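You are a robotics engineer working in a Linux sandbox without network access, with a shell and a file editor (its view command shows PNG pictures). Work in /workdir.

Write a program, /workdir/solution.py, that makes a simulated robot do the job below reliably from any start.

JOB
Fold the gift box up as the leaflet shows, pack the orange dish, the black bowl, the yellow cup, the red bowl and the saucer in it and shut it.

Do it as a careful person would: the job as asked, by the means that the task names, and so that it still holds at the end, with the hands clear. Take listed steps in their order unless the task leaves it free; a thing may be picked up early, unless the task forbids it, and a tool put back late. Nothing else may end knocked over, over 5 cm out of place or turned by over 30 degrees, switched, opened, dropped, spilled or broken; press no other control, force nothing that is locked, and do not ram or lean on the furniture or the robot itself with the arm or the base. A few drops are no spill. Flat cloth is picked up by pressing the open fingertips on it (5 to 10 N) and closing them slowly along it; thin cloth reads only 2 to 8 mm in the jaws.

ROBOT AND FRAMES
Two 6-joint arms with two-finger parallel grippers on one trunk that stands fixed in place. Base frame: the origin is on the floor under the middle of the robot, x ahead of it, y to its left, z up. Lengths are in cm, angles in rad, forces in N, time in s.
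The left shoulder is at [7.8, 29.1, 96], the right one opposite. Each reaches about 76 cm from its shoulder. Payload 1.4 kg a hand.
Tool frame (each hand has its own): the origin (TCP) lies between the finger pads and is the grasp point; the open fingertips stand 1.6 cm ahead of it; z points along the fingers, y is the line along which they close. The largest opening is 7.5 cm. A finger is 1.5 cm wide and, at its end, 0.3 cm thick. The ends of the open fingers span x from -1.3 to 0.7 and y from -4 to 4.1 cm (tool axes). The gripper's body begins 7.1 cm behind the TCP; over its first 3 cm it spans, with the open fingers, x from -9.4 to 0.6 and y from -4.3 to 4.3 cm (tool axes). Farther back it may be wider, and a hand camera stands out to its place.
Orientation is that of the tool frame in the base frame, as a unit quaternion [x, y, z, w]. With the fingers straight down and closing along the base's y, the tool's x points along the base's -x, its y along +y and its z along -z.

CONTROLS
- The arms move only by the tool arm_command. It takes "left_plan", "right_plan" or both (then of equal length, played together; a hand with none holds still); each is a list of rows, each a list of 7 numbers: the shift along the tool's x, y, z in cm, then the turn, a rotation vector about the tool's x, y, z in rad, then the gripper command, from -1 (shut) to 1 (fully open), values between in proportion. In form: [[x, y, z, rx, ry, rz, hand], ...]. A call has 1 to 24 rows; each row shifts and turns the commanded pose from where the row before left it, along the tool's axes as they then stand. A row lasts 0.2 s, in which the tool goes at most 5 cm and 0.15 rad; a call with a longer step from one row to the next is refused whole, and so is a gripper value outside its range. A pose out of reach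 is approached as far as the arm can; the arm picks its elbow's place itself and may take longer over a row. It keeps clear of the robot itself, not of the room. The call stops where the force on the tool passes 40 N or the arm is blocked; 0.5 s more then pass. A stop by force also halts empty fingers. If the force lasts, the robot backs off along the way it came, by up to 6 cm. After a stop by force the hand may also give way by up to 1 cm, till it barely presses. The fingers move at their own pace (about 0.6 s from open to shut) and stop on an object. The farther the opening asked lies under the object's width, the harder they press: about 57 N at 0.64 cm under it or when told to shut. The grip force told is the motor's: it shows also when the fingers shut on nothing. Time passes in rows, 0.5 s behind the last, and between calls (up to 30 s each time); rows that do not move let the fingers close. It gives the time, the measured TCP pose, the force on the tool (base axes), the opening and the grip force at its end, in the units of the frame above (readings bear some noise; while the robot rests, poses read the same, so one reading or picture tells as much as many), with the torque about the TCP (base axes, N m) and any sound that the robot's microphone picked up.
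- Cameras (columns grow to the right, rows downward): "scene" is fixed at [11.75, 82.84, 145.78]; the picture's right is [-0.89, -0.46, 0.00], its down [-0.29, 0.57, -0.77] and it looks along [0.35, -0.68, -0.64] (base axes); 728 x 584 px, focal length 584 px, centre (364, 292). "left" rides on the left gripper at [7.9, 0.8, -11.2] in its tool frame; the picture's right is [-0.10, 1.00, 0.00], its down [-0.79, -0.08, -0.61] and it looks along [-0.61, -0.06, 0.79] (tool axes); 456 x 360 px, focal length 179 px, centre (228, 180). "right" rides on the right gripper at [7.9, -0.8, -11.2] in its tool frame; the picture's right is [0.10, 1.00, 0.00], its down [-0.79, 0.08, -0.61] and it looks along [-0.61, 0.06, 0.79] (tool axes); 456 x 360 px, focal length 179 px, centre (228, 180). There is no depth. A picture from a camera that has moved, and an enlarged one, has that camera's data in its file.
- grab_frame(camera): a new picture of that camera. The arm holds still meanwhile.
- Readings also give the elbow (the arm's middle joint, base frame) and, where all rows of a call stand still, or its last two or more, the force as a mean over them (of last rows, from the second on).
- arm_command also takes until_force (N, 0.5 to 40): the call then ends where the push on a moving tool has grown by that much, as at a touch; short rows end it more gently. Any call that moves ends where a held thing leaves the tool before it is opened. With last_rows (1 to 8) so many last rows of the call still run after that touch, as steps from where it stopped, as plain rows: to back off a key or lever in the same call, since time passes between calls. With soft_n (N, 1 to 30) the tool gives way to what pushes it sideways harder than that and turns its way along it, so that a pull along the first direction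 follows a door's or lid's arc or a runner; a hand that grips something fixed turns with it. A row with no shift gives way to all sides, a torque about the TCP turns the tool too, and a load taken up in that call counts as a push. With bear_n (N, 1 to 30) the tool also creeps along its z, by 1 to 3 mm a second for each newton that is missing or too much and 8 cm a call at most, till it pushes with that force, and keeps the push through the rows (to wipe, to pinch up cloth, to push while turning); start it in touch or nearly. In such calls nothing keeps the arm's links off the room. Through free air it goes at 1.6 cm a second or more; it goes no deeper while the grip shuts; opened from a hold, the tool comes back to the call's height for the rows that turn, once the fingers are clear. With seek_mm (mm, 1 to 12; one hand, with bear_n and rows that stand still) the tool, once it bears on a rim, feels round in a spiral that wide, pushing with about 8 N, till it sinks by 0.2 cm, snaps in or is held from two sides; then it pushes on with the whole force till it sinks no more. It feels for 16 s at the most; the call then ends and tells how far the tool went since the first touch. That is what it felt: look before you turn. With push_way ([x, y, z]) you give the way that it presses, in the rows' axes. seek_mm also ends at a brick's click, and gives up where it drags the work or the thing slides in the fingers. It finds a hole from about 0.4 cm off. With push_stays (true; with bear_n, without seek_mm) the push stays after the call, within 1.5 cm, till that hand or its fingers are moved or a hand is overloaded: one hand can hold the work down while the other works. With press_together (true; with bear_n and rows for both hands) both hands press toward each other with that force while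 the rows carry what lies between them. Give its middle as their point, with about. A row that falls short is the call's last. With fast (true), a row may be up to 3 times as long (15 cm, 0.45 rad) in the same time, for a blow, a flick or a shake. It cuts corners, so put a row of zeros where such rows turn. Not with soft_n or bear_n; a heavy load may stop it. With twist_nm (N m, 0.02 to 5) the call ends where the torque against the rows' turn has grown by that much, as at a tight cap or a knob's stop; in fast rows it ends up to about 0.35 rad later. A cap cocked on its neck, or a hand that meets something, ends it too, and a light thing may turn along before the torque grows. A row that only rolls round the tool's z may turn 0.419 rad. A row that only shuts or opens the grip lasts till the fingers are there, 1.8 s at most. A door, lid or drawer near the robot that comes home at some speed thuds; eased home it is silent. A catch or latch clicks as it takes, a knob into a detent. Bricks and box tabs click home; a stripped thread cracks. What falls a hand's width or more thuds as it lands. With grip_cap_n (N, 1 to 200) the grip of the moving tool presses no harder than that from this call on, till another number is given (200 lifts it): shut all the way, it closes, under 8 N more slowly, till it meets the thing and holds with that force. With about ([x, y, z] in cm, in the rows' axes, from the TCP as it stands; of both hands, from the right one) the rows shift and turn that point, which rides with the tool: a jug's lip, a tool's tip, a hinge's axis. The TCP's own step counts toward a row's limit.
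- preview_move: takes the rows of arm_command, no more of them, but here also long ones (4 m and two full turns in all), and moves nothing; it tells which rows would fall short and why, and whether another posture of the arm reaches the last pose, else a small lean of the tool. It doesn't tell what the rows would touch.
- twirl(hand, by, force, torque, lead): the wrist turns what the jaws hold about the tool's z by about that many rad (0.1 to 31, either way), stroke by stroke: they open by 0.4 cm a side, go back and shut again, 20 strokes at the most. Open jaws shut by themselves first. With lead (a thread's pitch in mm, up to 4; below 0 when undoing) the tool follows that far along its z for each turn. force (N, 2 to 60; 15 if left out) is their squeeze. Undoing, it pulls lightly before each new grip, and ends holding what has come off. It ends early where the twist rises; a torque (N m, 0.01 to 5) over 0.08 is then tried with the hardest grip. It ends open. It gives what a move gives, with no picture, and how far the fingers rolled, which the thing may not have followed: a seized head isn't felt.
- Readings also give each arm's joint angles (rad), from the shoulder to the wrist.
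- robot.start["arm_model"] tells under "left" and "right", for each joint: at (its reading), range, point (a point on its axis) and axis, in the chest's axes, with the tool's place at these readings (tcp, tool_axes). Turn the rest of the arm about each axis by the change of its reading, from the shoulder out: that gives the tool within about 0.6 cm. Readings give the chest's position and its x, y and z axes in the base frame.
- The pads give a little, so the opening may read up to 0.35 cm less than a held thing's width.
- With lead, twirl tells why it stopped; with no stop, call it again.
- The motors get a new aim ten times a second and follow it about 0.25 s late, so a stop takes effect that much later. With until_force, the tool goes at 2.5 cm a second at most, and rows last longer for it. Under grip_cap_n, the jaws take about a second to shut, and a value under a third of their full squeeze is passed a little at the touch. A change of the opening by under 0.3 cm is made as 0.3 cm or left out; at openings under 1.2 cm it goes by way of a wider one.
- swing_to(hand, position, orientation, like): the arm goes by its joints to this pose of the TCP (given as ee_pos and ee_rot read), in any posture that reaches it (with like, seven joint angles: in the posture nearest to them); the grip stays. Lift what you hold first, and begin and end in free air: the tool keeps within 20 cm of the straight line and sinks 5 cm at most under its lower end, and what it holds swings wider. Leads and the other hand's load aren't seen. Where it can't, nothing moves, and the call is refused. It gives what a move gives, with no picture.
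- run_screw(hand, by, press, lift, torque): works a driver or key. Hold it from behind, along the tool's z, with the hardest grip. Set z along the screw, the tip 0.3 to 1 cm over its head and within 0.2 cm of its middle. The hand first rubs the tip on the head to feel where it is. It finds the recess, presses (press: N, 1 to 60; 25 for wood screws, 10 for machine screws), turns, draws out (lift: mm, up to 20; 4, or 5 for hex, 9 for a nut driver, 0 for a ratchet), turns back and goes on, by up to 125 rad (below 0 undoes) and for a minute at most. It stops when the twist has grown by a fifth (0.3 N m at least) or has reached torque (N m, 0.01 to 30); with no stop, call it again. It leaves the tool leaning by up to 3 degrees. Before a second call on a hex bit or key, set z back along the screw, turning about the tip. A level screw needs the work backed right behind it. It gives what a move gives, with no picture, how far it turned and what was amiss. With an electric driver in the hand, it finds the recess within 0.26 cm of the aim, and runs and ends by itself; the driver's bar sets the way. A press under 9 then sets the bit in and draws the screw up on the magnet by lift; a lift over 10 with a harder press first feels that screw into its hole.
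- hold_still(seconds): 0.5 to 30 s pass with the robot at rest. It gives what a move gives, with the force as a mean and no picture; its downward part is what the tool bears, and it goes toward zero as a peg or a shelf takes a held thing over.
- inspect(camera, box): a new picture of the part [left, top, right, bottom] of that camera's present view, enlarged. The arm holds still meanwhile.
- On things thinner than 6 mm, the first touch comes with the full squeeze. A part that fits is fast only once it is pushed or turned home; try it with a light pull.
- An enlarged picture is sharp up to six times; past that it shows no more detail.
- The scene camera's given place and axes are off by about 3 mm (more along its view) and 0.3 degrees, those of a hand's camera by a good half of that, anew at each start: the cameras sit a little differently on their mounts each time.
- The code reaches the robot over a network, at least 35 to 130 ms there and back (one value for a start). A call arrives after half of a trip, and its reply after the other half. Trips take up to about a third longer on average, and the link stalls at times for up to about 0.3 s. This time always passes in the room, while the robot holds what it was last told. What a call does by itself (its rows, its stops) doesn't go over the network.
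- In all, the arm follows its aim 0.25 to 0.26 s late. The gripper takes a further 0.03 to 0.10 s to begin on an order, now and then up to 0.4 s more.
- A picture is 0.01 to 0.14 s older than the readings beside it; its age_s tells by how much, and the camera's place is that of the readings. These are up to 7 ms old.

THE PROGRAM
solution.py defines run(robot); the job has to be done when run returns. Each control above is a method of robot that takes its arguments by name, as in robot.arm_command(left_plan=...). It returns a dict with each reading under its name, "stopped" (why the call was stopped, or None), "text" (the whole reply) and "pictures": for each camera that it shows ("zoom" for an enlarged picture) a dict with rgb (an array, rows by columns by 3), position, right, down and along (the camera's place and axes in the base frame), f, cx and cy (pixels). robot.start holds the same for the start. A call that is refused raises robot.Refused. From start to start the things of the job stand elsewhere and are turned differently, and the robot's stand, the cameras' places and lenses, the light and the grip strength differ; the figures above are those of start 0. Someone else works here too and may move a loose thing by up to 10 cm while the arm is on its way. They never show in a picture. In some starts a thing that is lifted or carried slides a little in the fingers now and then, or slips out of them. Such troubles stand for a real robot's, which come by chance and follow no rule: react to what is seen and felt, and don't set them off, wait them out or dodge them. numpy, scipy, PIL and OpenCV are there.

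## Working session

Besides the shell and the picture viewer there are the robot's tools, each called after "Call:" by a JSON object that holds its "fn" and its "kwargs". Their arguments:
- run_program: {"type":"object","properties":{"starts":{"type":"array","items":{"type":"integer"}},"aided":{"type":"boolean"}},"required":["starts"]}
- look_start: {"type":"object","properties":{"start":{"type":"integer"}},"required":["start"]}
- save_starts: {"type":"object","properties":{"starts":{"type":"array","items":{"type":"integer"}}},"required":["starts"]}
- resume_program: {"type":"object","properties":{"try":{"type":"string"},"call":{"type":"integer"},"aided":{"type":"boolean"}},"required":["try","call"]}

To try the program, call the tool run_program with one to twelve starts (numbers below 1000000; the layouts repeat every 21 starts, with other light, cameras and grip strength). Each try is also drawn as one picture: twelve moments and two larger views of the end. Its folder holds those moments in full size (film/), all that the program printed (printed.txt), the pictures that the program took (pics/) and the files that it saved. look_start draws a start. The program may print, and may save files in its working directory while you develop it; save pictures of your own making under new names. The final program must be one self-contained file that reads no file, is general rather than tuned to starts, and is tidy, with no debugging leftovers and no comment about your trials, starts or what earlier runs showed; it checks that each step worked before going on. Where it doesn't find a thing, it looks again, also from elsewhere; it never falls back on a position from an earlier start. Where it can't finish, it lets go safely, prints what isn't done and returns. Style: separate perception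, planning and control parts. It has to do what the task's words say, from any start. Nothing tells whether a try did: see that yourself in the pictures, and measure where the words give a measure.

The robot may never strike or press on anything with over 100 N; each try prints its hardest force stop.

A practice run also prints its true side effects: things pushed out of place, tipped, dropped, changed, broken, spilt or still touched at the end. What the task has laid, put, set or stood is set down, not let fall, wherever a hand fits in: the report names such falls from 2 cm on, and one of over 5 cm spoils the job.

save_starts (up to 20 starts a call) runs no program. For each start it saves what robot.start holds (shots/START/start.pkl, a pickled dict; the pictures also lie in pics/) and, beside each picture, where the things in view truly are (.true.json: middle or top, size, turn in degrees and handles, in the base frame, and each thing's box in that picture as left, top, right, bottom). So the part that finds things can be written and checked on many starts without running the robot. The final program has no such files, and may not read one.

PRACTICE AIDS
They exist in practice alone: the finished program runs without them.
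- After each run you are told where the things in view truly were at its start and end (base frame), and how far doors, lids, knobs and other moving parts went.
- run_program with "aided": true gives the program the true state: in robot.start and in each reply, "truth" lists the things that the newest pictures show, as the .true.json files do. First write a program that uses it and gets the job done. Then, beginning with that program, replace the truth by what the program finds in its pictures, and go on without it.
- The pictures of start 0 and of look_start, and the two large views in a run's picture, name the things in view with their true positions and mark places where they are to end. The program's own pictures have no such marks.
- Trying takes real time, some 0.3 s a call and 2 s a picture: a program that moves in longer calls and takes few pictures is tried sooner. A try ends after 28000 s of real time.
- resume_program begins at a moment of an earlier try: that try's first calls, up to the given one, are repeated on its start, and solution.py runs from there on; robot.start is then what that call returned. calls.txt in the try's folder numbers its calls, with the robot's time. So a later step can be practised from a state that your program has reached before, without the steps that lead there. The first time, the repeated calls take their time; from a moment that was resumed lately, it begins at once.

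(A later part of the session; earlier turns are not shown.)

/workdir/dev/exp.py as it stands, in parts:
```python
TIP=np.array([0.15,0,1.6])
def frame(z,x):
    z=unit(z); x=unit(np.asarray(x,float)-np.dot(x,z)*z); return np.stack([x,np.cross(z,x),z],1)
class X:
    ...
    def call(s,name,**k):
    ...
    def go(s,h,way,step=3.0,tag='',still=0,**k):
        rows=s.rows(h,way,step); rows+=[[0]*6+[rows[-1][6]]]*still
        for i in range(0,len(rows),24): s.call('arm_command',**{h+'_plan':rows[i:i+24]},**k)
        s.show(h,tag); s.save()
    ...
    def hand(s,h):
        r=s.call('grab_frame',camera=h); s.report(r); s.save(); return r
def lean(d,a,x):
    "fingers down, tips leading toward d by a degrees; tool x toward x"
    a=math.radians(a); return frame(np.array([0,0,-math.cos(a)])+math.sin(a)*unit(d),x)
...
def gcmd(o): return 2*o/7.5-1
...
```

View /workdir/tmp/a.png

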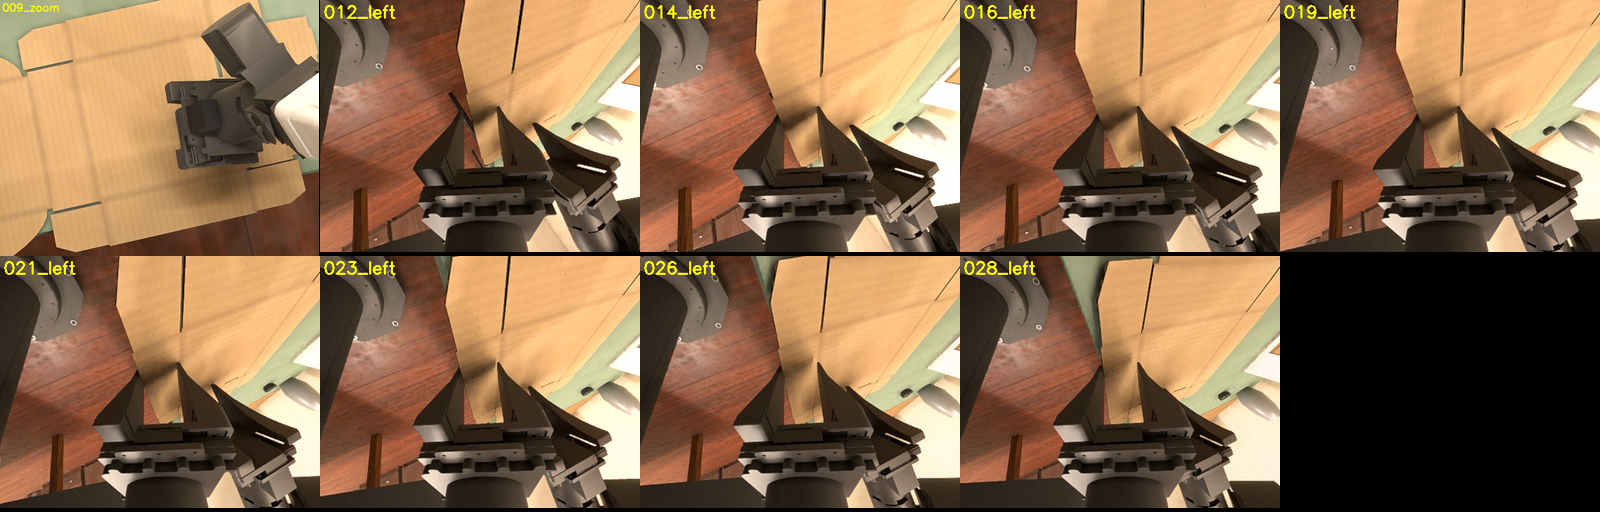

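```bash
cd /workdir && ls && ls dev runs && cat dev/base0.py dev/kin.py dev/exp.py dev/mk.sh dev/v.sh dev/util.py
```

```text
__pycache__
dev
pics
runs
shots
solution.py
start0
tmp
dev:
base0.py
exp.py
kin.py
mk.sh
pics.py
util.py
v.sh

runs:
003_start0
004_start1
005_start4
006_start4
007_start4
008_start2
009_start4
010_start4
011_start4
012_start4
013_start4
014_start4
015_start33
016_start15
017_start15
import math, time, json, pickle
import numpy as np
import cv2
from PIL import Image
from scipy.spatial.transform import Rotation as Rot
np.set_printoptions(precision=2, suppress=True, linewidth=200)
LOG=open('log.txt','w')
def log(*a):
    print(*a,file=LOG,flush=True)
def meas(r,h):
    return np.array(r[h+'_ee_pos']), Rot.from_quat(r[h+'_ee_rot']).as_matrix()
def rows_to(p0,R0,p1,R1,g,step=4.0,astep=0.13,n=None):
    rv=Rot.from_matrix(R0.T@R1).as_rotvec()
    if n is None: n=max(1,int(math.ceil(max(np.linalg.norm(p1-p0)/step,np.linalg.norm(rv)/astep))))
    rows=[];R=R0.copy()
    for i in range(n):
        rows.append([*(R.T@(p1-p0)/n),*(rv/n),g]); R=R@Rot.from_rotvec(rv/n).as_matrix()
    return [[float(v) for v in r] for r in rows]
DOWN=np.diag([-1.,1,-1])
DOWN=np.diag([-1.,1,-1])
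SIDE={'left':1.0,'right':-1.0}
QLO=np.array([-2.583,-1.536,0.035,-1.536,0.035,-2.059]); QHI=np.array([3.019,2.059,3.054,1.536,3.107,2.059])
def rx(a): return Rot.from_rotvec([a,0,0]).as_matrix()
def ry(a): return Rot.from_rotvec([0,a,0]).as_matrix()
def rz(a): return Rot.from_rotvec([0,0,a]).as_matrix()
def unit(v):
    v=np.asarray(v,float); return v/np.linalg.norm(v)
FORE=math.hypot(24.5,6.0); FOREA=math.atan2(6.0,24.5)
def fk(h,q,full=False):
    s=SIDE[h]; R1=rz(-s*q[0]); sh=np.array([6,30*s,96.])+R1@[2,0,0]
    el=sh+R1@ry(q[1])@[0,0,26.4]
    R3=R1@ry(q[1]+q[2]-math.pi/2); wr=el+R3@[24.5,0,6.0]
    R4=R3@ry(q[3]); W=wr+R4@[7.4,0,0]
    R=R4@rz(s*(q[4]-math.pi/2))@rx(-s*q[5])@ry(math.pi/2)
    p=W+R@[4.4,0,16.63]
    return (p,R,[sh,el,wr,W]) if full else (p,R)
def ik(h,p,R):
    s=SIDE[h]; W=p-R@[4.4,0,16.63]; d=W-[6,30*s,96.]
    a=math.atan2(d[1],d[0]); R1=rz(a)
    M=R1.T@R@ry(-math.pi/2); z=M[:,0]
    pitch=math.atan2(-z[2],z[0]); 
    if pitch<-math.pi/2: pitch+=2*math.pi
    yaw=math.asin(max(-1,min(1,z[1])))
    N=(ry(pitch)@rz(yaw)).T@M; roll=math.atan2(N[2,1],N[1,1])
    r=math.hypot(d[0],d[1])-2-7.4*math.cos(pitch); zz=d[2]+7.4*math.sin(pitch)
    L=math.hypot(r,zz); c=(L*L-26.4**2-FORE**2)/(2*26.4*FORE)
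    if c>1: return None
    b=math.acos(max(-1,c))
    q2=math.atan2(r,zz)-math.atan2(FORE*math.sin(b),26.4+FORE*math.cos(b))
    q3=b+FOREA
    return np.array([-s*a,q2,q3,pitch-(q2+q3-math.pi/2),math.pi/2+s*yaw,-s*roll])
def margin(h,p,R):
    q=ik(h,p,R)
    if q is None: return -1.0
    lo=QLO.copy(); lo[2]=FOREA+0.15
    return float(min((q-lo).min(),(QHI-q).min()))
def jac(h,q,P=None):
    s=SIDE[h]; p,R,(sh,el,wr,W)=fk(h,q,True)
    if P is None: P=p
    R1=rz(-s*q[0]); n=R1[:,1]; R4=R1@ry(q[1]+q[2]-math.pi/2+q[3])
    ax=[np.array([0,0,-s]),n,n,n,s*R4[:,2],-s*R[:,2]]; at=[np.array([6,30*s,96.]),sh,el,wr,W,W]
    return np.array([np.r_[np.cross(a,P-o)/100,a] for a,o in zip(ax,at)]).T
def joints(r,h): return np.array(r[h+'_joint angles'])[[0,1,3,4,5,6]]
KP=np.array([80.,80,80,10,10,10])
def loaded(h,p,R,F,P=None):
    q=ik(h,p,R)
    if q is None: return p,R
    return fk(h,q+jac(h,q,P)[:3].T@F/KP)
TIP=np.array([0.15,0,1.6])
def frame(z,x):
    z=unit(z); x=unit(np.asarray(x,float)-np.dot(x,z)*z); return np.stack([x,np.cross(z,x),z],1)
class X:
    def __init__(s,robot,state=None):
        s.r=robot; s.last=robot.start; s.n=0; s.hist=[]; s.pics=[]
        s.cmd={h:(*meas(robot.start,h),1.0) for h in SIDE}
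        s.truth={}; s.cam=robot.start.get('pictures',{}).get('scene')
        s.upd(robot.start)
        if state:
            s.n=state['n']; s.cmd={h:(np.array(v[0]),np.array(v[1]),v[2]) for h,v in state['cmd'].items()}
            s.cam={k:(np.array(v) if isinstance(v,list) else v) for k,v in state['cam'].items()}; s.truth={**state['truth'],**s.truth}
        s.setbox()
    def setbox(s):
        b=s.truth['gift box']; s.B0=np.array([*b['centre'][:2],74.0]); s.BR=rz(math.radians(b['yaw']))
    def W(s,p): return s.B0+s.BR@np.asarray(p,float)
    def upd(s,r):
        for t in r.get('truth') or []: s.truth[t['name']]=t
        if 'left_ee_pos' in r: s.last=r
    def call(s,name,**k):
        r=getattr(s.r,name)(**k); s.n+=1; s.upd(r)
        if r.get('stopped'):
            log('STOP',r['stopped'])
            for h in SIDE:
                if h+' hand' in r['stopped']: s.cmd[h]=(*meas(r,h),s.cmd[h][2])
        for l in r['text'].split('\n'):
            if any(w in l for w in('sound','click','hear','short','thud')): log('TXT',l)
        return r
    def save(s):
        s.hist.append(dict(n=s.n,cmd={h:(v[0].tolist(),v[1].tolist(),v[2]) for h,v in s.cmd.items()},truth=dict(s.truth),cam={k:(v.tolist() if hasattr(v,'tolist') else v) for k,v in s.cam.items() if k!='rgb'},meas={k:v for k,v in s.last.items() if k not in('pictures','text','truth')}))
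        json.dump(s.hist,open('hist.json','w'))
    def tool(s,tip,R,off=TIP):
        R=s.BR@R; return s.W(tip)-R@off,R
    def swing(s,h,tip,R,g=None):
        p,R=s.tool(tip,R)
        if margin(h,p,R)<0: log('UNREACH',h,tip,ik(h,p,R))
        s.call('swing_to',hand=h,position=p.tolist(),orientation=Rot.from_matrix(R).as_quat().tolist()); s.cmd[h]=(p,R,s.cmd[h][2]); s.save()
        if g is not None and g!=s.cmd[h][2]: s.go(h,[(tip,s.BR.T@R,g)])
    def rows(s,h,way,step):
        rows=[]; p,R,g=s.cmd[h]
        for w in way:
            p1,R1=s.tool(w[0],w[1],w[3] if len(w)>3 else TIP); g=w[2] if len(w)>2 and w[2] is not None else g
            if margin(h,p1,R1)<0: log('UNREACH',h,w[0],ik(h,p1,R1))
            if len(w)>4: p1,R1=loaded(h,p1,R1,s.BR@np.array(w[4],float),s.W(w[5] if len(w)>5 else w[0]))
            rows+=rows_to(p,R,p1,R1,g,step=step); p,R=p1,R1
        s.cmd[h]=(p,R,g); return rows
    def go(s,h,way,step=3.0,tag='',still=0,**k):
        rows=s.rows(h,way,step); rows+=[[0]*6+[rows[-1][6]]]*still
        for i in range(0,len(rows),24): s.call('arm_command',**{h+'_plan':rows[i:i+24]},**k)
        s.show(h,tag); s.save()
    def both(s,wl,wr,step=3.0,tag='',**k):
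        a=s.rows('left',wl,step); b=s.rows('right',wr,step)
        n=max(len(a),len(b)); a+=[[0]*6+[a[-1][6]]]*(n-len(a)); b+=[[0]*6+[b[-1][6]]]*(n-len(b))
        for i in range(0,n,24): s.call('arm_command',left_plan=a[i:i+24],right_plan=b[i:i+24],**k)
        s.show('left',tag); s.show('right',tag); s.save()
    def tip(s,h):
        p,R=meas(s.last,h); return s.BR.T@(p+R@TIP-s.B0)
    def show(s,h,tag=''):
        p,R,g=s.cmd[h]; c=s.BR.T@(p+R@TIP-s.B0)
        log(f'{s.n} {tag} {h[0]} cmd',c,'tip',s.tip(h),'F',(s.BR.T@s.last.get(h+'_mean force',s.last[h+'_wrist_force'])).round(1),'o',s.last[h+'_opening'])
    def proj(s,c,P):
        d=np.asarray(P,float)-c['position']; z=d@c['along']
        return np.array([c['cx']+c['f']*(d@c['right'])/z,c['cy']+c['f']*(d@c['down'])/z])
    def report(s,r):
        T={t['name']:t for t in r.get('truth') or []}; b=T.get('gift box')
        log('   ',(b['centre'],b['yaw'],b.get('tilt')) if b else None,{n[9:]:t['now'] for n,t in T.items() if 'now' in t and abs(t['now'])>0.5})
    def look(s,at=(0,0,2),w=18):
        u=s.proj(s.cam,s.W(at)); w=w*s.cam['f']/np.linalg.norm(s.W(at)-s.cam['position'])
        r=s.call('inspect',camera='scene',box=[max(0,int(u[0]-w)),max(0,int(u[1]-w*.8)),min(728,int(u[0]+w)),min(584,int(u[1]+w*.8))])
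        s.report(r); s.save(); return r
    def hand(s,h):
        r=s.call('grab_frame',camera=h); s.report(r); s.save(); return r
def lean(d,a,x):
    "fingers down, tips leading toward d by a degrees; tool x toward x"
    a=math.radians(a); return frame(np.array([0,0,-math.cos(a)])+math.sin(a)*unit(d),x)
def sync(x):
    for h in SIDE:
        p=np.array([30,28*SIDE[h],98.])
        x.call('swing_to',hand=h,position=p.tolist(),orientation=[0,1,0,0]); x.cmd[h]=(p,DOWN.copy(),1.0); x.save()
import traceback
def run(robot):
    try: main(X(robot,STATE))
    except Exception: log(traceback.format_exc()[-700:])
def gcmd(o): return 2*o/7.5-1
def fin(R,d,o):
    "offset of the trailing finger's tip"
    s=-np.sign(R[:,1]@d); return np.array([0.15,s*(o/2+0.1),1.6])
#!/bin/bash
# usage: mk.sh body.py [run call]
cd /workdir
cat dev/base0.py dev/kin.py dev/exp.py > solution.py
if [ -n "$2" ]; then python3 - "$2" "$3" >> solution.py <<'P'
import sys,glob,json
h=json.load(open(glob.glob(f'/workdir/runs/{int(sys.argv[1]):03d}_*')[0]+'/hist.json'))
s=[x for x in h if x['n']==int(sys.argv[2])][-1]; s.pop('meas')
print('STATE=',repr(s))
P
else echo "STATE=None" >> solution.py; fi
cat $1 >> solution.py
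python3 -m py_compile solution.py
#!/bin/bash
cd /workdir; d=$(ls -d runs/* | tail -1); cut -c1-220 $d/log.txt | tail -${N:-70}; python3 dev/pics.py l ${1:-3} $2
import json,glob,os,numpy as np,cv2
from PIL import Image
np.set_printoptions(precision=2, suppress=True, linewidth=200)
def last(): return sorted(glob.glob('/workdir/runs/*'))[-1]
def run(n): return glob.glob(f'/workdir/runs/{n:03d}_*')[0]
def load(path):
    c=json.load(open(path[:-4]+'.json'))
    c={k:(np.array(v) if isinstance(v,list) else v) for k,v in c.items()}
    c['rgb']=np.array(Image.open(path).convert('RGB'))
    return c
def proj(c,P):
    d=np.asarray(P,float)-c['position']
    z=d@c['along']
    return np.stack([c['cx']+c['f']*(d@c['right'])/z,c['cy']+c['f']*(d@c['down'])/z],-1)
def sheet(ims,cols,out,scale=1.0):
    ims=[Image.open(i).convert('RGB') if isinstance(i,str) else (Image.fromarray(i) if isinstance(i,np.ndarray) else i) for i in ims]
    w=int(max(i.width for i in ims)*scale);h=int(max(i.height for i in ims)*scale)
    W=Image.new('RGB',(w*cols,h*((len(ims)+cols-1)//cols)))
    for k,im in enumerate(ims):
        s=min(w/im.width,h/im.height)
        W.paste(im.resize((int(im.width*s),int(im.height*s)),Image.LANCZOS),((k%cols)*w,(k//cols)*h))
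    W.save(out)
```

```bash
cd /workdir && cat tmp/e1.py && ls start0 start0/pics shots/0 shots/0/pics && cat shots/0/pics/*scene*.true.json | head -c 6000
```

```text
def main(x):
    sync(x)
    h='right'; d=np.array([1.,0,0])
    Rr=lean([0,1,0],35,[0,-1,0]); g=gcmd(4); P=np.array([-1,-4,0.4])
    x.go(h,[(P+[0,0,8],Rr,g),(P+[0,0,0.7],Rr,g)],step=3)
    x.go(h,[(P,Rr,g,TIP,[0,0,-6])],step=.8)
    x.B0=np.array([41.5,-4.7,74]); x.BR=rz(-0.05)
    x.go(h,[(P,Rr,g,TIP,[-6,0,-6])],step=.8,still=2)
    x.go(h,[(P,Rr,g,TIP,[-0,0,-15])],step=.8,still=2)
    x.look(); x.setbox()
    h='left'; o=4; g=gcmd(o)
    Rl=frame([.42,-.35,-.84],[0,1,0]); y=4; f=fin(Rl,d,o)
    x.go(h,[([-14.5,y,8],Rl,g,f),([-14.5,y,-2],Rl,g,f)],step=3,still=2)
    x.hand(h)
    for u,z in ((-12,-2),(-10.5,-1),(-9.5,0),(-9.5,1),(-9,2),(-8.5,3),(-7.5,3.5)):
        x.go(h,[([u,y,z],Rl,g,f)],step=.4,still=2)
        x.hand(h)
shots/0:
pics
start.pkl

shots/0/pics:
000_left.json
000_left.png
000_left.true.json
000_right.json
000_right.png
000_right.true.json
000_scene.json
000_scene.png
000_scene.true.json

start0:
pics

start0/pics:
000_left.json
000_left.png
000_right.json
000_right.png
000_scene.json
000_scene.png
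{"time_s": 0.0, "things": [{"name": "gift box", "centre": [51.2, 4.3, 74.1], "size": [16.3, 17.3, 0.3], "yaw": 8.0, "tilt": 0, "foot_top_z": [74.0, 74.3], "box": [311, 253, 422, 324]}, {"name": "orange dish", "centre": [56.5, -29.2, 74.9], "size": [5.0, 5.0, 1.9], "yaw": -166.0, "tilt": 0, "foot_top_z": [74.0, 75.9], "box": [403, 191, 421, 204]}, {"name": "gift box inside", "top": [51.2, 4.5, 74.3], "size": [13.6, 13.6], "yaw": 8.0}, {"name": "black bowl", "centre": [36.7, -19.3, 75.0], "size": [4.4, 4.4, 2.0], "yaw": -70.0, "tilt": 0, "foot_top_z": [74.0, 76.0], "box": [471, 231, 492, 248]}, {"name": "yellow cup", "centre": [68.0, -25.7, 75.1], "size": [4.0, 4.0, 2.2], "yaw": -158.0, "tilt": 0, "foot_top_z": [74.0, 76.2], "box": [355, 183, 371, 199]}, {"name": "red bowl", "centre": [47.4, 53.7, 75.0], "size": [4.8, 4.8, 2.0], "yaw": -51.0, "tilt": 0, "foot_top_z": [74.0, 76.0], "box": [205, 479, 242, 515]}, {"name": "saucer", "centre": [54.1, 42.8, 74.8], "size": [5.4, 5.4, 1.6], "yaw": 88.0, "tilt": 0, "foot_top_z": [74.0, 75.6], "box": [215, 404, 252, 437]}, {"name": "gift box left back ear", "centre": [39.1, 13.9, 74.1], "handles": [[39.8, 16.2, 74.1]], "moves": "turns", "axis": [0.99, 0.13, 0.0], "pivot": [39.4, 11.1, 74.1], "now": 0.0, "shut_open": [90.0, 0.0], "box": [388, 324, 422, 351]}, {"name": "gift box left lid wing", "centre": [38.6, 25.0, 74.1], "handles": [[36.9, 26.0, 74.1]], "moves": "turns", "axis": [-0.13, 0.99, 0.0], "pivot": [40.6, 25.0, 74.1], "now": 0.0, "shut_open": [90.0, 0.0], "box": [353, 345, 399, 412]}, {"name": "gift box left side", "centre": [40.6, 2.9, 74.1], "moves": "turns", "axis": [-0.13, 0.99, 0.0], "pivot": [43.1, 3.2, 74.1], "now": -0.0, "shut_open": [90.0, 0.0], "box": [396, 270, 446, 331]}, {"name": "gift box back wall", "centre":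 [49.7, 15.4, 74.1], "moves": "turns", "axis": [0.99, 0.13, 0.0], "pivot": [50.0, 12.9, 74.1], "now": -0.0, "shut_open": [90.0, 0.0], "box": [300, 304, 396, 345]}, {"name": "gift box lid", "centre": [48.2, 26.0, 74.1], "moves": "turns", "axis": [0.99, 0.13, 0.0], "pivot": [49.3, 17.9, 74.1], "now": 0.0, "shut_open": [90.0, 0.0], "box": [260, 322, 385, 415]}, {"name": "gift box left front ear", "centre": [42.1, -8.3, 74.1], "handles": [[43.4, -10.4, 74.1]], "moves": "turns", "axis": [-0.99, -0.13, 0.0], "pivot": [41.6, -5.4, 74.1], "now": -0.0, "shut_open": [90.0, 0.0], "box": [423, 253, 450, 275]}, {"name": "gift box lid flap", "centre": [46.9, 36.2, 74.1], "handles": [[46.7, 37.5, 74.1]], "moves": "turns", "axis": [0.99, 0.13, 0.0], "pivot": [47.1, 34.1, 74.1], "now": 0.0, "shut_open": [90.0, 0.0], "box": [257, 389, 348, 434]}, {"name": "gift box right back ear", "centre": [60.3, 16.8, 74.1], "handles": [[59.6, 18.9, 74.1]], "moves": "turns", "axis": [0.99, 0.13, 0.0], "pivot": [60.7, 14.0, 74.1], "now": 0.0, "shut_open": [90.0, 0.0], "box": [280, 297, 311, 324]}, {"name": "gift box right lid wing", "centre": [57.8, 27.7, 74.1], "handles": [[59.1, 29.0, 74.1]], "moves": "turns", "axis": [0.13, -0.99, 0.0], "pivot": [55.9, 27.1, 74.1], "now": 0.0, "shut_open": [90.0, 0.0], "box": [244, 324, 301, 385]}]}
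```

View /workdir/start0/pics/000_scene.png

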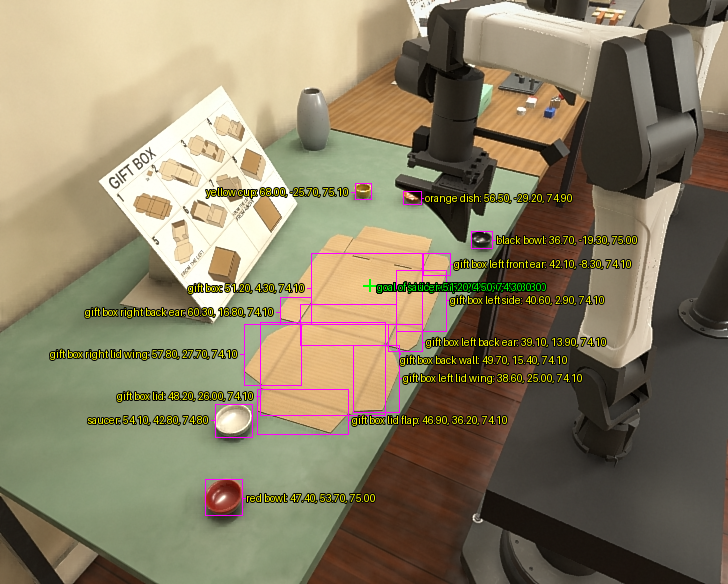

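```bash
cd /workdir && ls tmp runs/017_start15 runs/017_start15/pics && cat runs/017_start15/log.txt && cat dev/pics.py
```

```text
runs/017_start15:
calls.txt
film
film.png
hist.json
log.txt
pics
printed.txt
solution.py

runs/017_start15/pics:
000_left.json
000_left.png
000_right.json
000_right.png
000_scene.json
000_scene.png
009_zoom.json
009_zoom.png
012_left.json
012_left.png
014_left.json
014_left.png
016_left.json
016_left.png
019_left.json
019_left.png
021_left.json
021_left.png
023_left.json
023_left.png
026_left.json
026_left.png
028_left.json
028_left.png

tmp:
a.png
b.png
e1.py
g.py
geo.py
kin0.py
leaf0.png
leaf1.png
log.txt
m0.png
m1.png
p.py
rect.png
rect.py
t.py
3  r cmd [-1.  -4.   1.1] tip [-0.65 -4.17  1.8 ] F [-0.6  0.7  2.1] o 4.0
4  r cmd [-2.62 -5.03 -1.8 ] tip [-1.42 -4.48  0.38] F [-1.4 -1.2  6.3] o 4.0
5  r cmd [-8.02 -6.33 -2.09] tip [-2.22 -4.16  0.24] F [ 5.5 -0.5  6.9] o 4.04
6  r cmd [-5.17 -7.78 -3.58] tip [-1.9  -4.29  0.17] F [-0.4 -0.5 16.2] o 4.04
    ([43.1, -4.1, 74.1], 0.0, 0) {}
8  l cmd [-12.62   4.    -1.06] tip [-12.3    3.68  -0.06] F [-1.8  1.2  6.1] o 4.0
    ([43.1, -4.1, 74.1], 0.0, 0) {}
10  l cmd [-10.12   4.    -1.06] tip [-10.89   3.65  -0.15] F [-10.    5.2   9.7] o 4.02
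    ([43.2, -4.1, 74.1], 0.0, 0) {}
12  l cmd [-8.62  4.   -0.06] tip [-10.42   3.82  -0.03] F [-10.8   3.2   7.7] o 4.02
    ([43.4, -4.2, 74.1], -2.0, 0) {'left side': 2.0}
14  l cmd [-7.62  4.    0.94] tip [-9.99  3.9   0.09] F [-9.2  2.1  4.3] o 4.04
    ([43.7, -4.4, 74.1], -3.0, 0) {'left side': 3.8}
16  l cmd [-7.62  4.    1.94] tip [-9.92  3.93  0.23] F [-5.4 -1.4 -4.3] o 4.05
    ([43.7, -4.4, 74.1], -3.0, 0) {'left side': 4.8}
18  l cmd [-7.12  4.    2.94] tip [-9.45  4.43  0.67] F [-2.9 -0.8 -5.2] o 4.02
    ([44.1, -4.7, 74.1], -6.0, 0) {'left side': 7.1}
20  l cmd [-6.62  4.    3.94] tip [-9.23  4.88  1.35] F [-2.9 -0.2 -6. ] o 4.04
    ([44.3, -4.8, 74.1], -7.0, 0) {'left side': 9.0}
22  l cmd [-5.62  4.    4.44] tip [-8.42  5.31  1.71] F [-4.5  0.7 -5.1] o 4.04
    ([44.7, -5.2, 74.1], -11.0, 0) {'left side': 10.8}
import sys; sys.path.insert(0,'/workdir/dev')
from util import *
d=last() if sys.argv[1]=='l' else run(int(sys.argv[1]))
f=[x for x in sorted(glob.glob(d+'/pics/*.png')) if not os.path.basename(x).startswith('000')]
if len(sys.argv)>3:
    sel=[int(a) for a in sys.argv[3].split(',')]
    f=[x for x in f if int(os.path.basename(x)[:3]) in sel] if len(sel)!=2 else [x for x in f if sel[0]<=int(os.path.basename(x)[:3])<=sel[1]]
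ims=[]
for x in f:
    im=np.array(Image.open(x).convert('RGB')); cv2.putText(im,os.path.basename(x)[:-4],(5,25),0,.8,(255,255,0),2); ims.append(im)
cols=int(sys.argv[2]) if len(sys.argv)>2 else 4
sheet(ims,cols,'/workdir/tmp/a.png',min(1.0,1600/cols/max(i.shape[1] for i in ims)))
```

```bash
cd /workdir && python3 dev/pics.py 17 3
```

```text
(no output)
```

View /workdir/tmp/a.png

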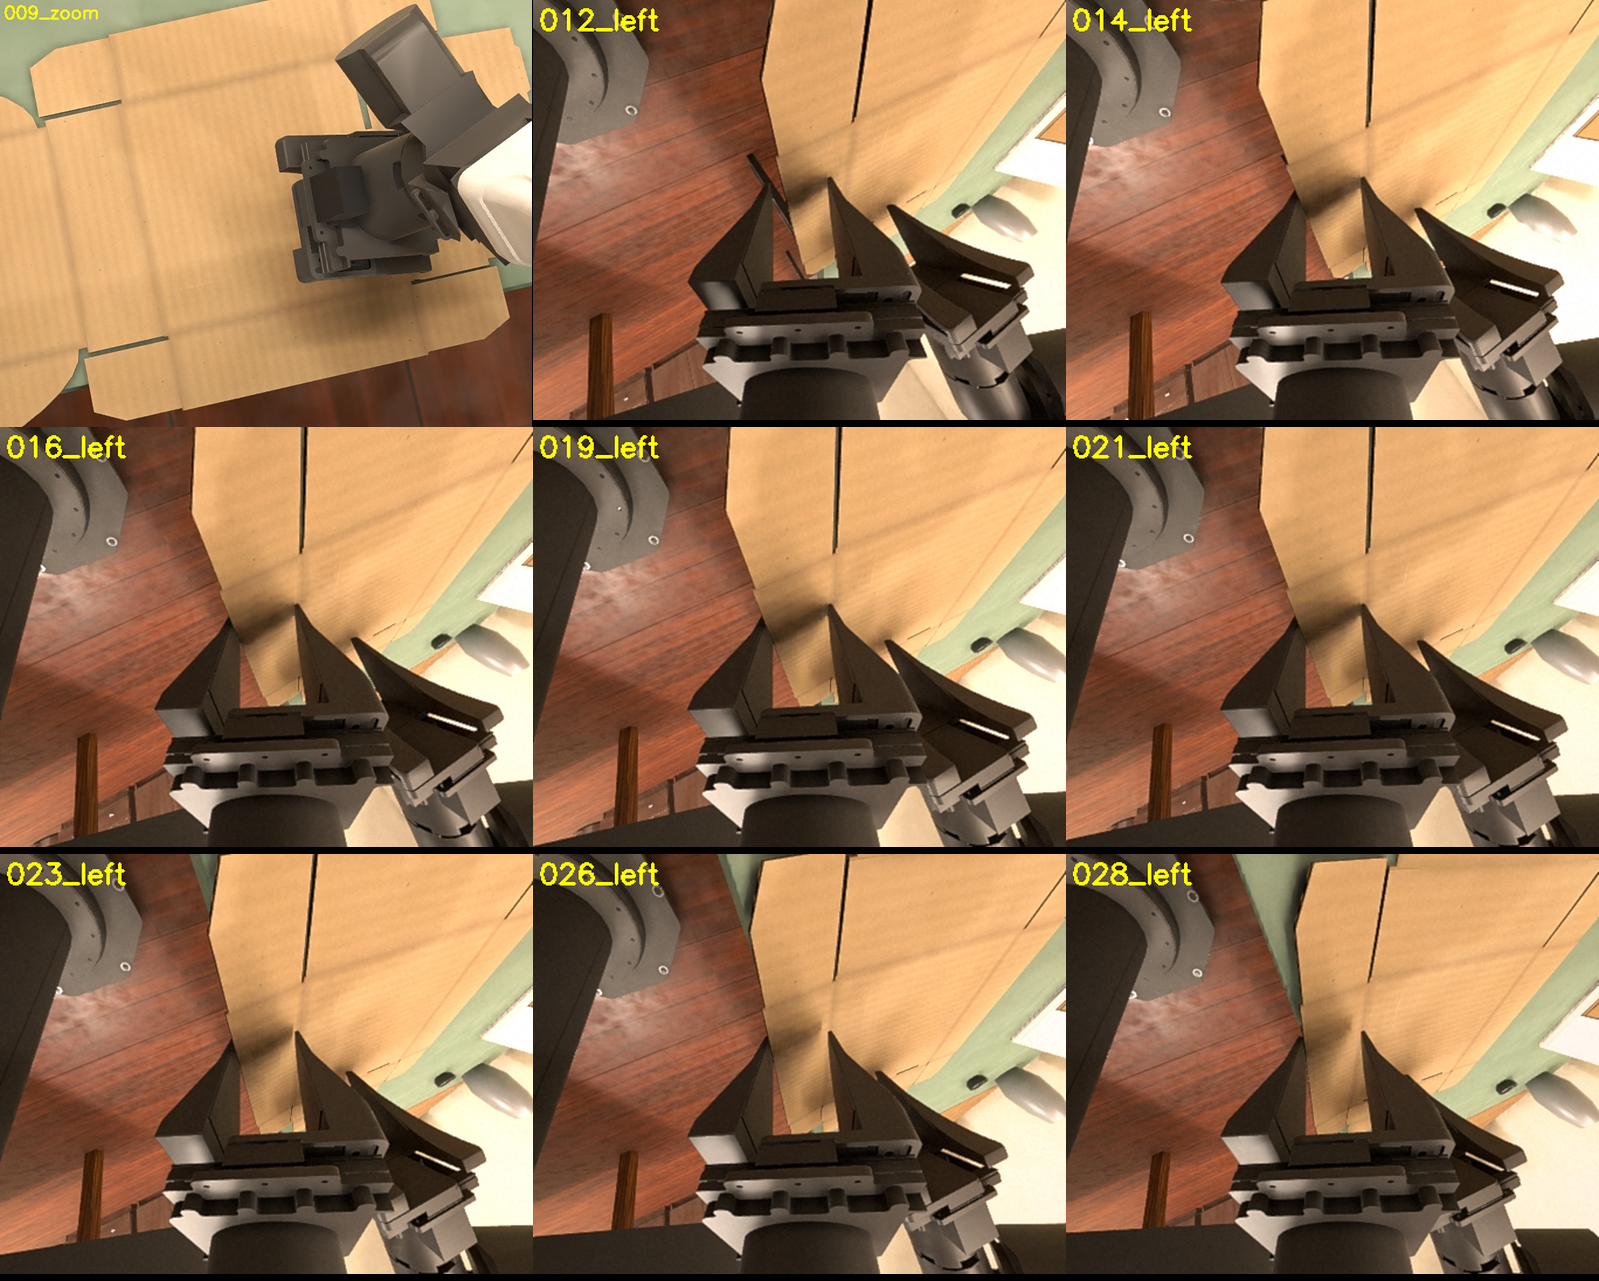

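View /workdir/tmp/leaf0.png

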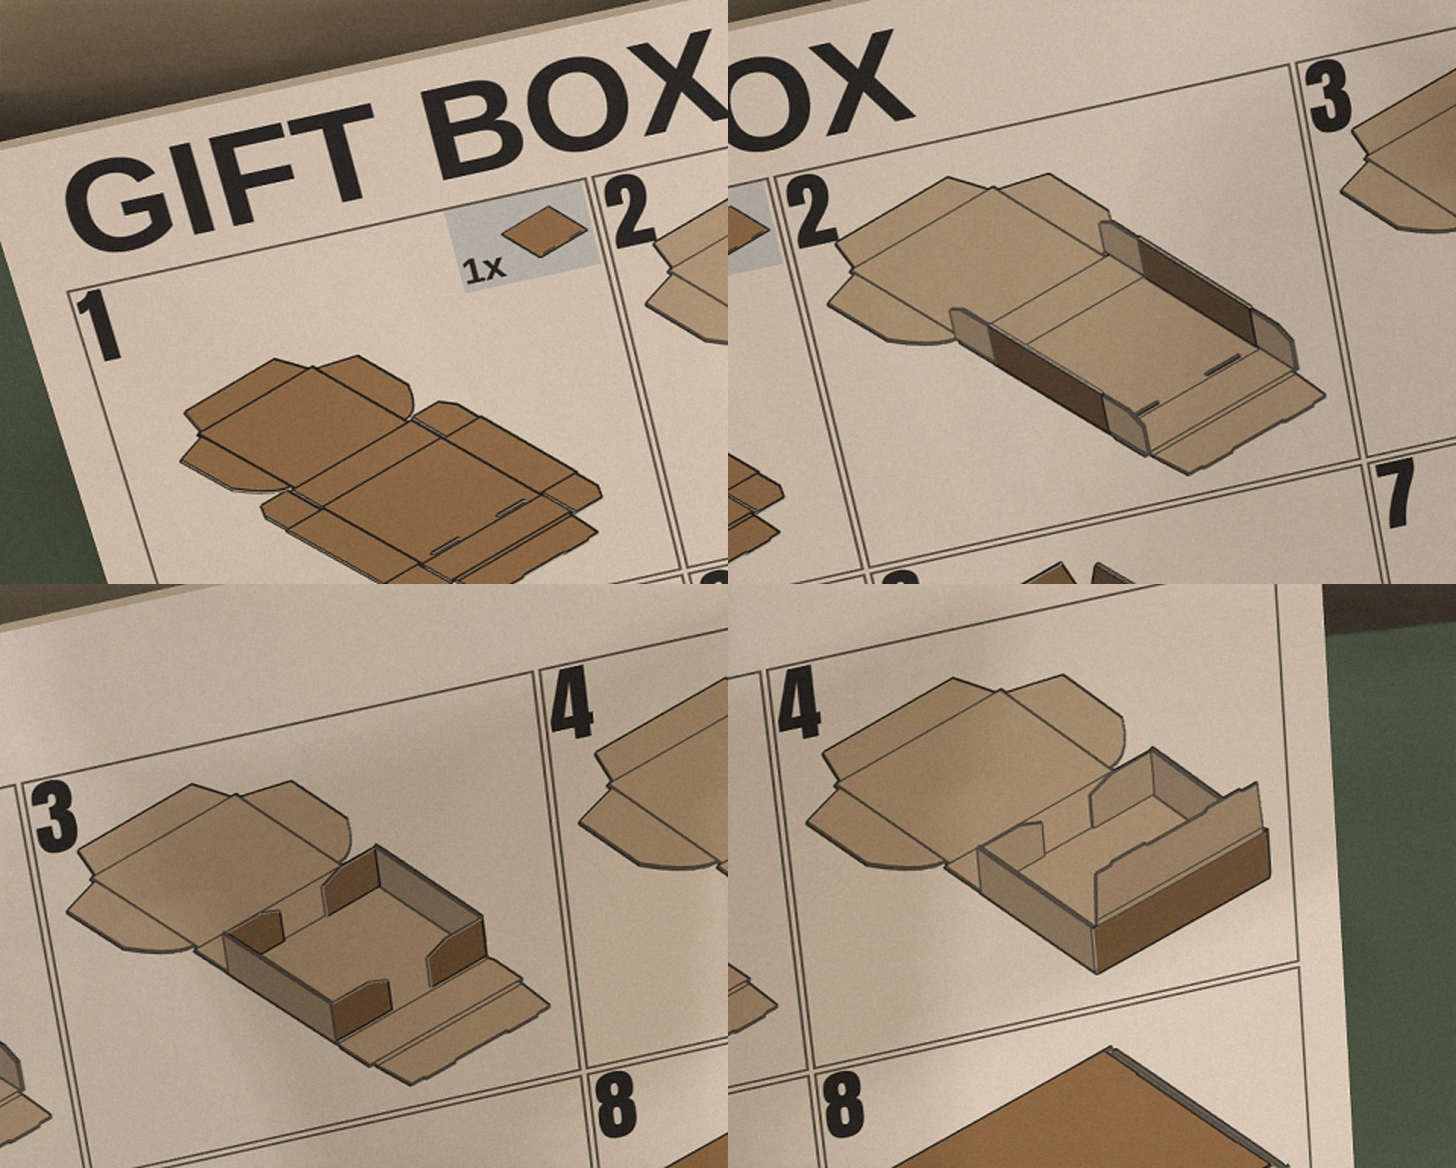

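View /workdir/runs/017_start15/film.png

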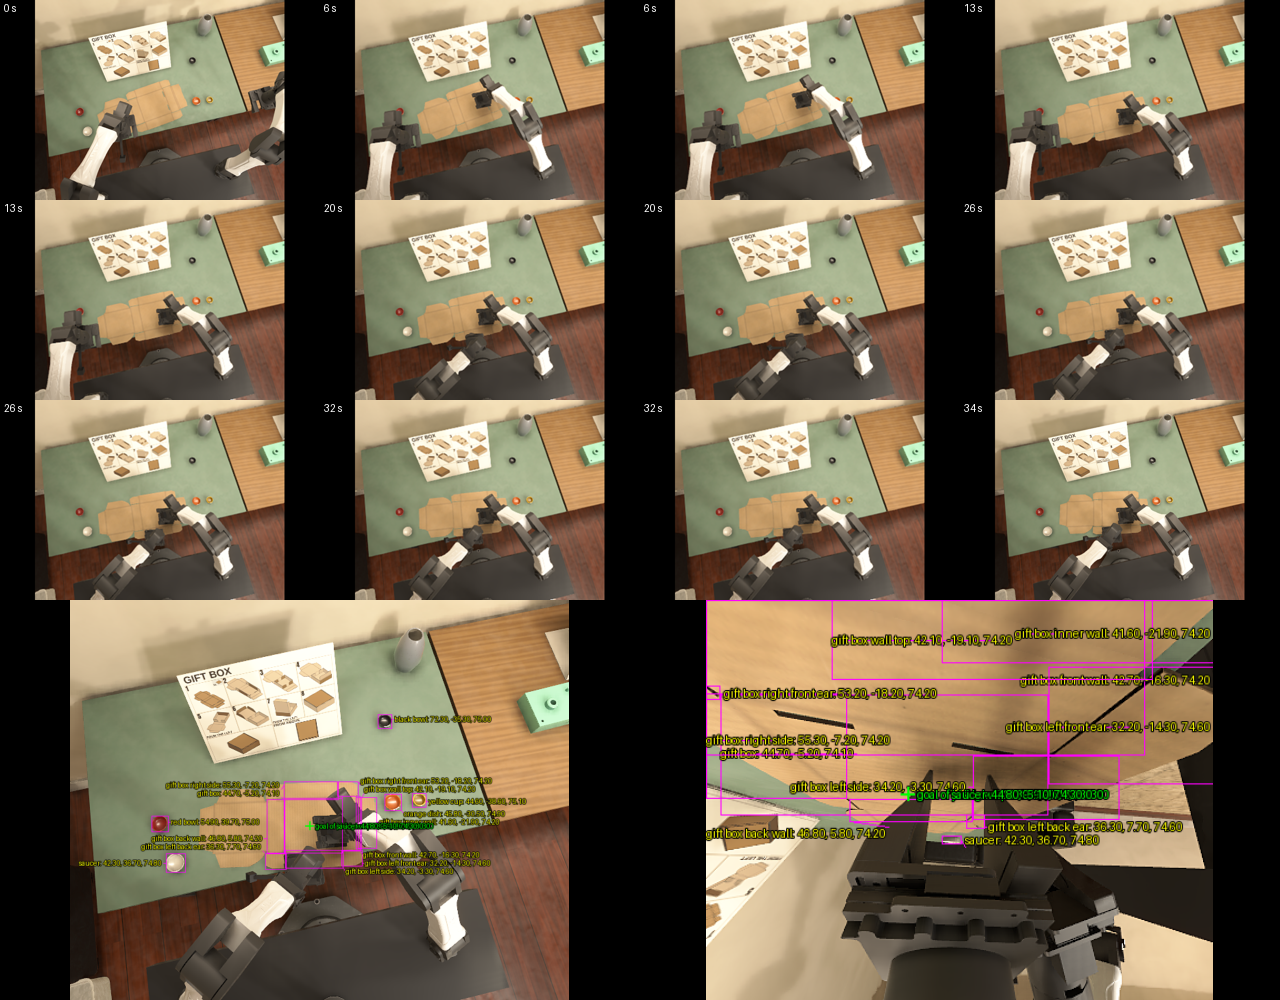

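```bash
cd /workdir && cat > tmp/e2.py <<'E'
def main(x):
    h='right'; d=np.array([1.,0,0])
    Rr=lean([0,1,0],35,[0,-1,0]); g=gcmd(4); P=np.array([-1,-4,0.4])
    x.go(h,[(P,Rr,g,TIP,[0,0,-2]),(P+[0,0,4],Rr,g)],step=2)
    Rr=frame([-.3,.45,-.84],[0,-1,0]); g=-1; P=np.array([1,0,0.4])
    x.go(h,[(P+[0,0,4],Rr,g),(P+[0,0,.7],Rr,g)],step=2)
    x.go(h,[(P,Rr,g,TIP,[0,0,-20])],step=.8,still=2)
    h='left'; g=-1
    Rl=frame([.5,-.3,-.81],[0,1,0]); y=0
    x.go(h,[([-15.5,y,8],Rl,g),([-15.5,y,-2.5],Rl,g)],step=3,still=2)
    x.hand(h)
    def at(a,F=2.0):
        a=math.radians(a); e=np.array([-8.15-5.1*math.cos(a),y,0.15+5.1*math.sin(a)])
        return (e+Rl[:,2]*2.5-[0.3,0,0],Rl,g,TIP,[F*(1+math.sin(a)),0,F*math.cos(a)])
    x.go(h,[at(0,1)],step=.5,still=2); x.hand(h)
    for a0,a1 in ((0,30),(30,60),(60,90)):
        x.go(h,[at(a) for a in range(a0+5,a1+1,5)],step=.6,still=2); x.hand(h)
    p=at(90)[0]
    x.go(h,[(p+[-3,0,0],Rl,g),(p+[-7,0,2],Rl,g)],step=1,still=2); x.hand(h)
    x.call('hold_still',seconds=10); x.hand(h)
E
dev/mk.sh tmp/e2.py 17 7 && cat runs/017_start15/calls.txt | head -12 | cut -c1-150
```

```text
1 1.1 s swing_to
2 2.5 s swing_to
3 6.5 s arm_command
4 8.1 s arm_command
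5 12.8 s arm_command
6 14.8 s arm_command
7 14.9 s inspect
8 19.6 s arm_command
9 19.7 s grab_frame
10 22.2 s arm_command
11 22.4 s grab_frame
12 24.4 s arm_command
```

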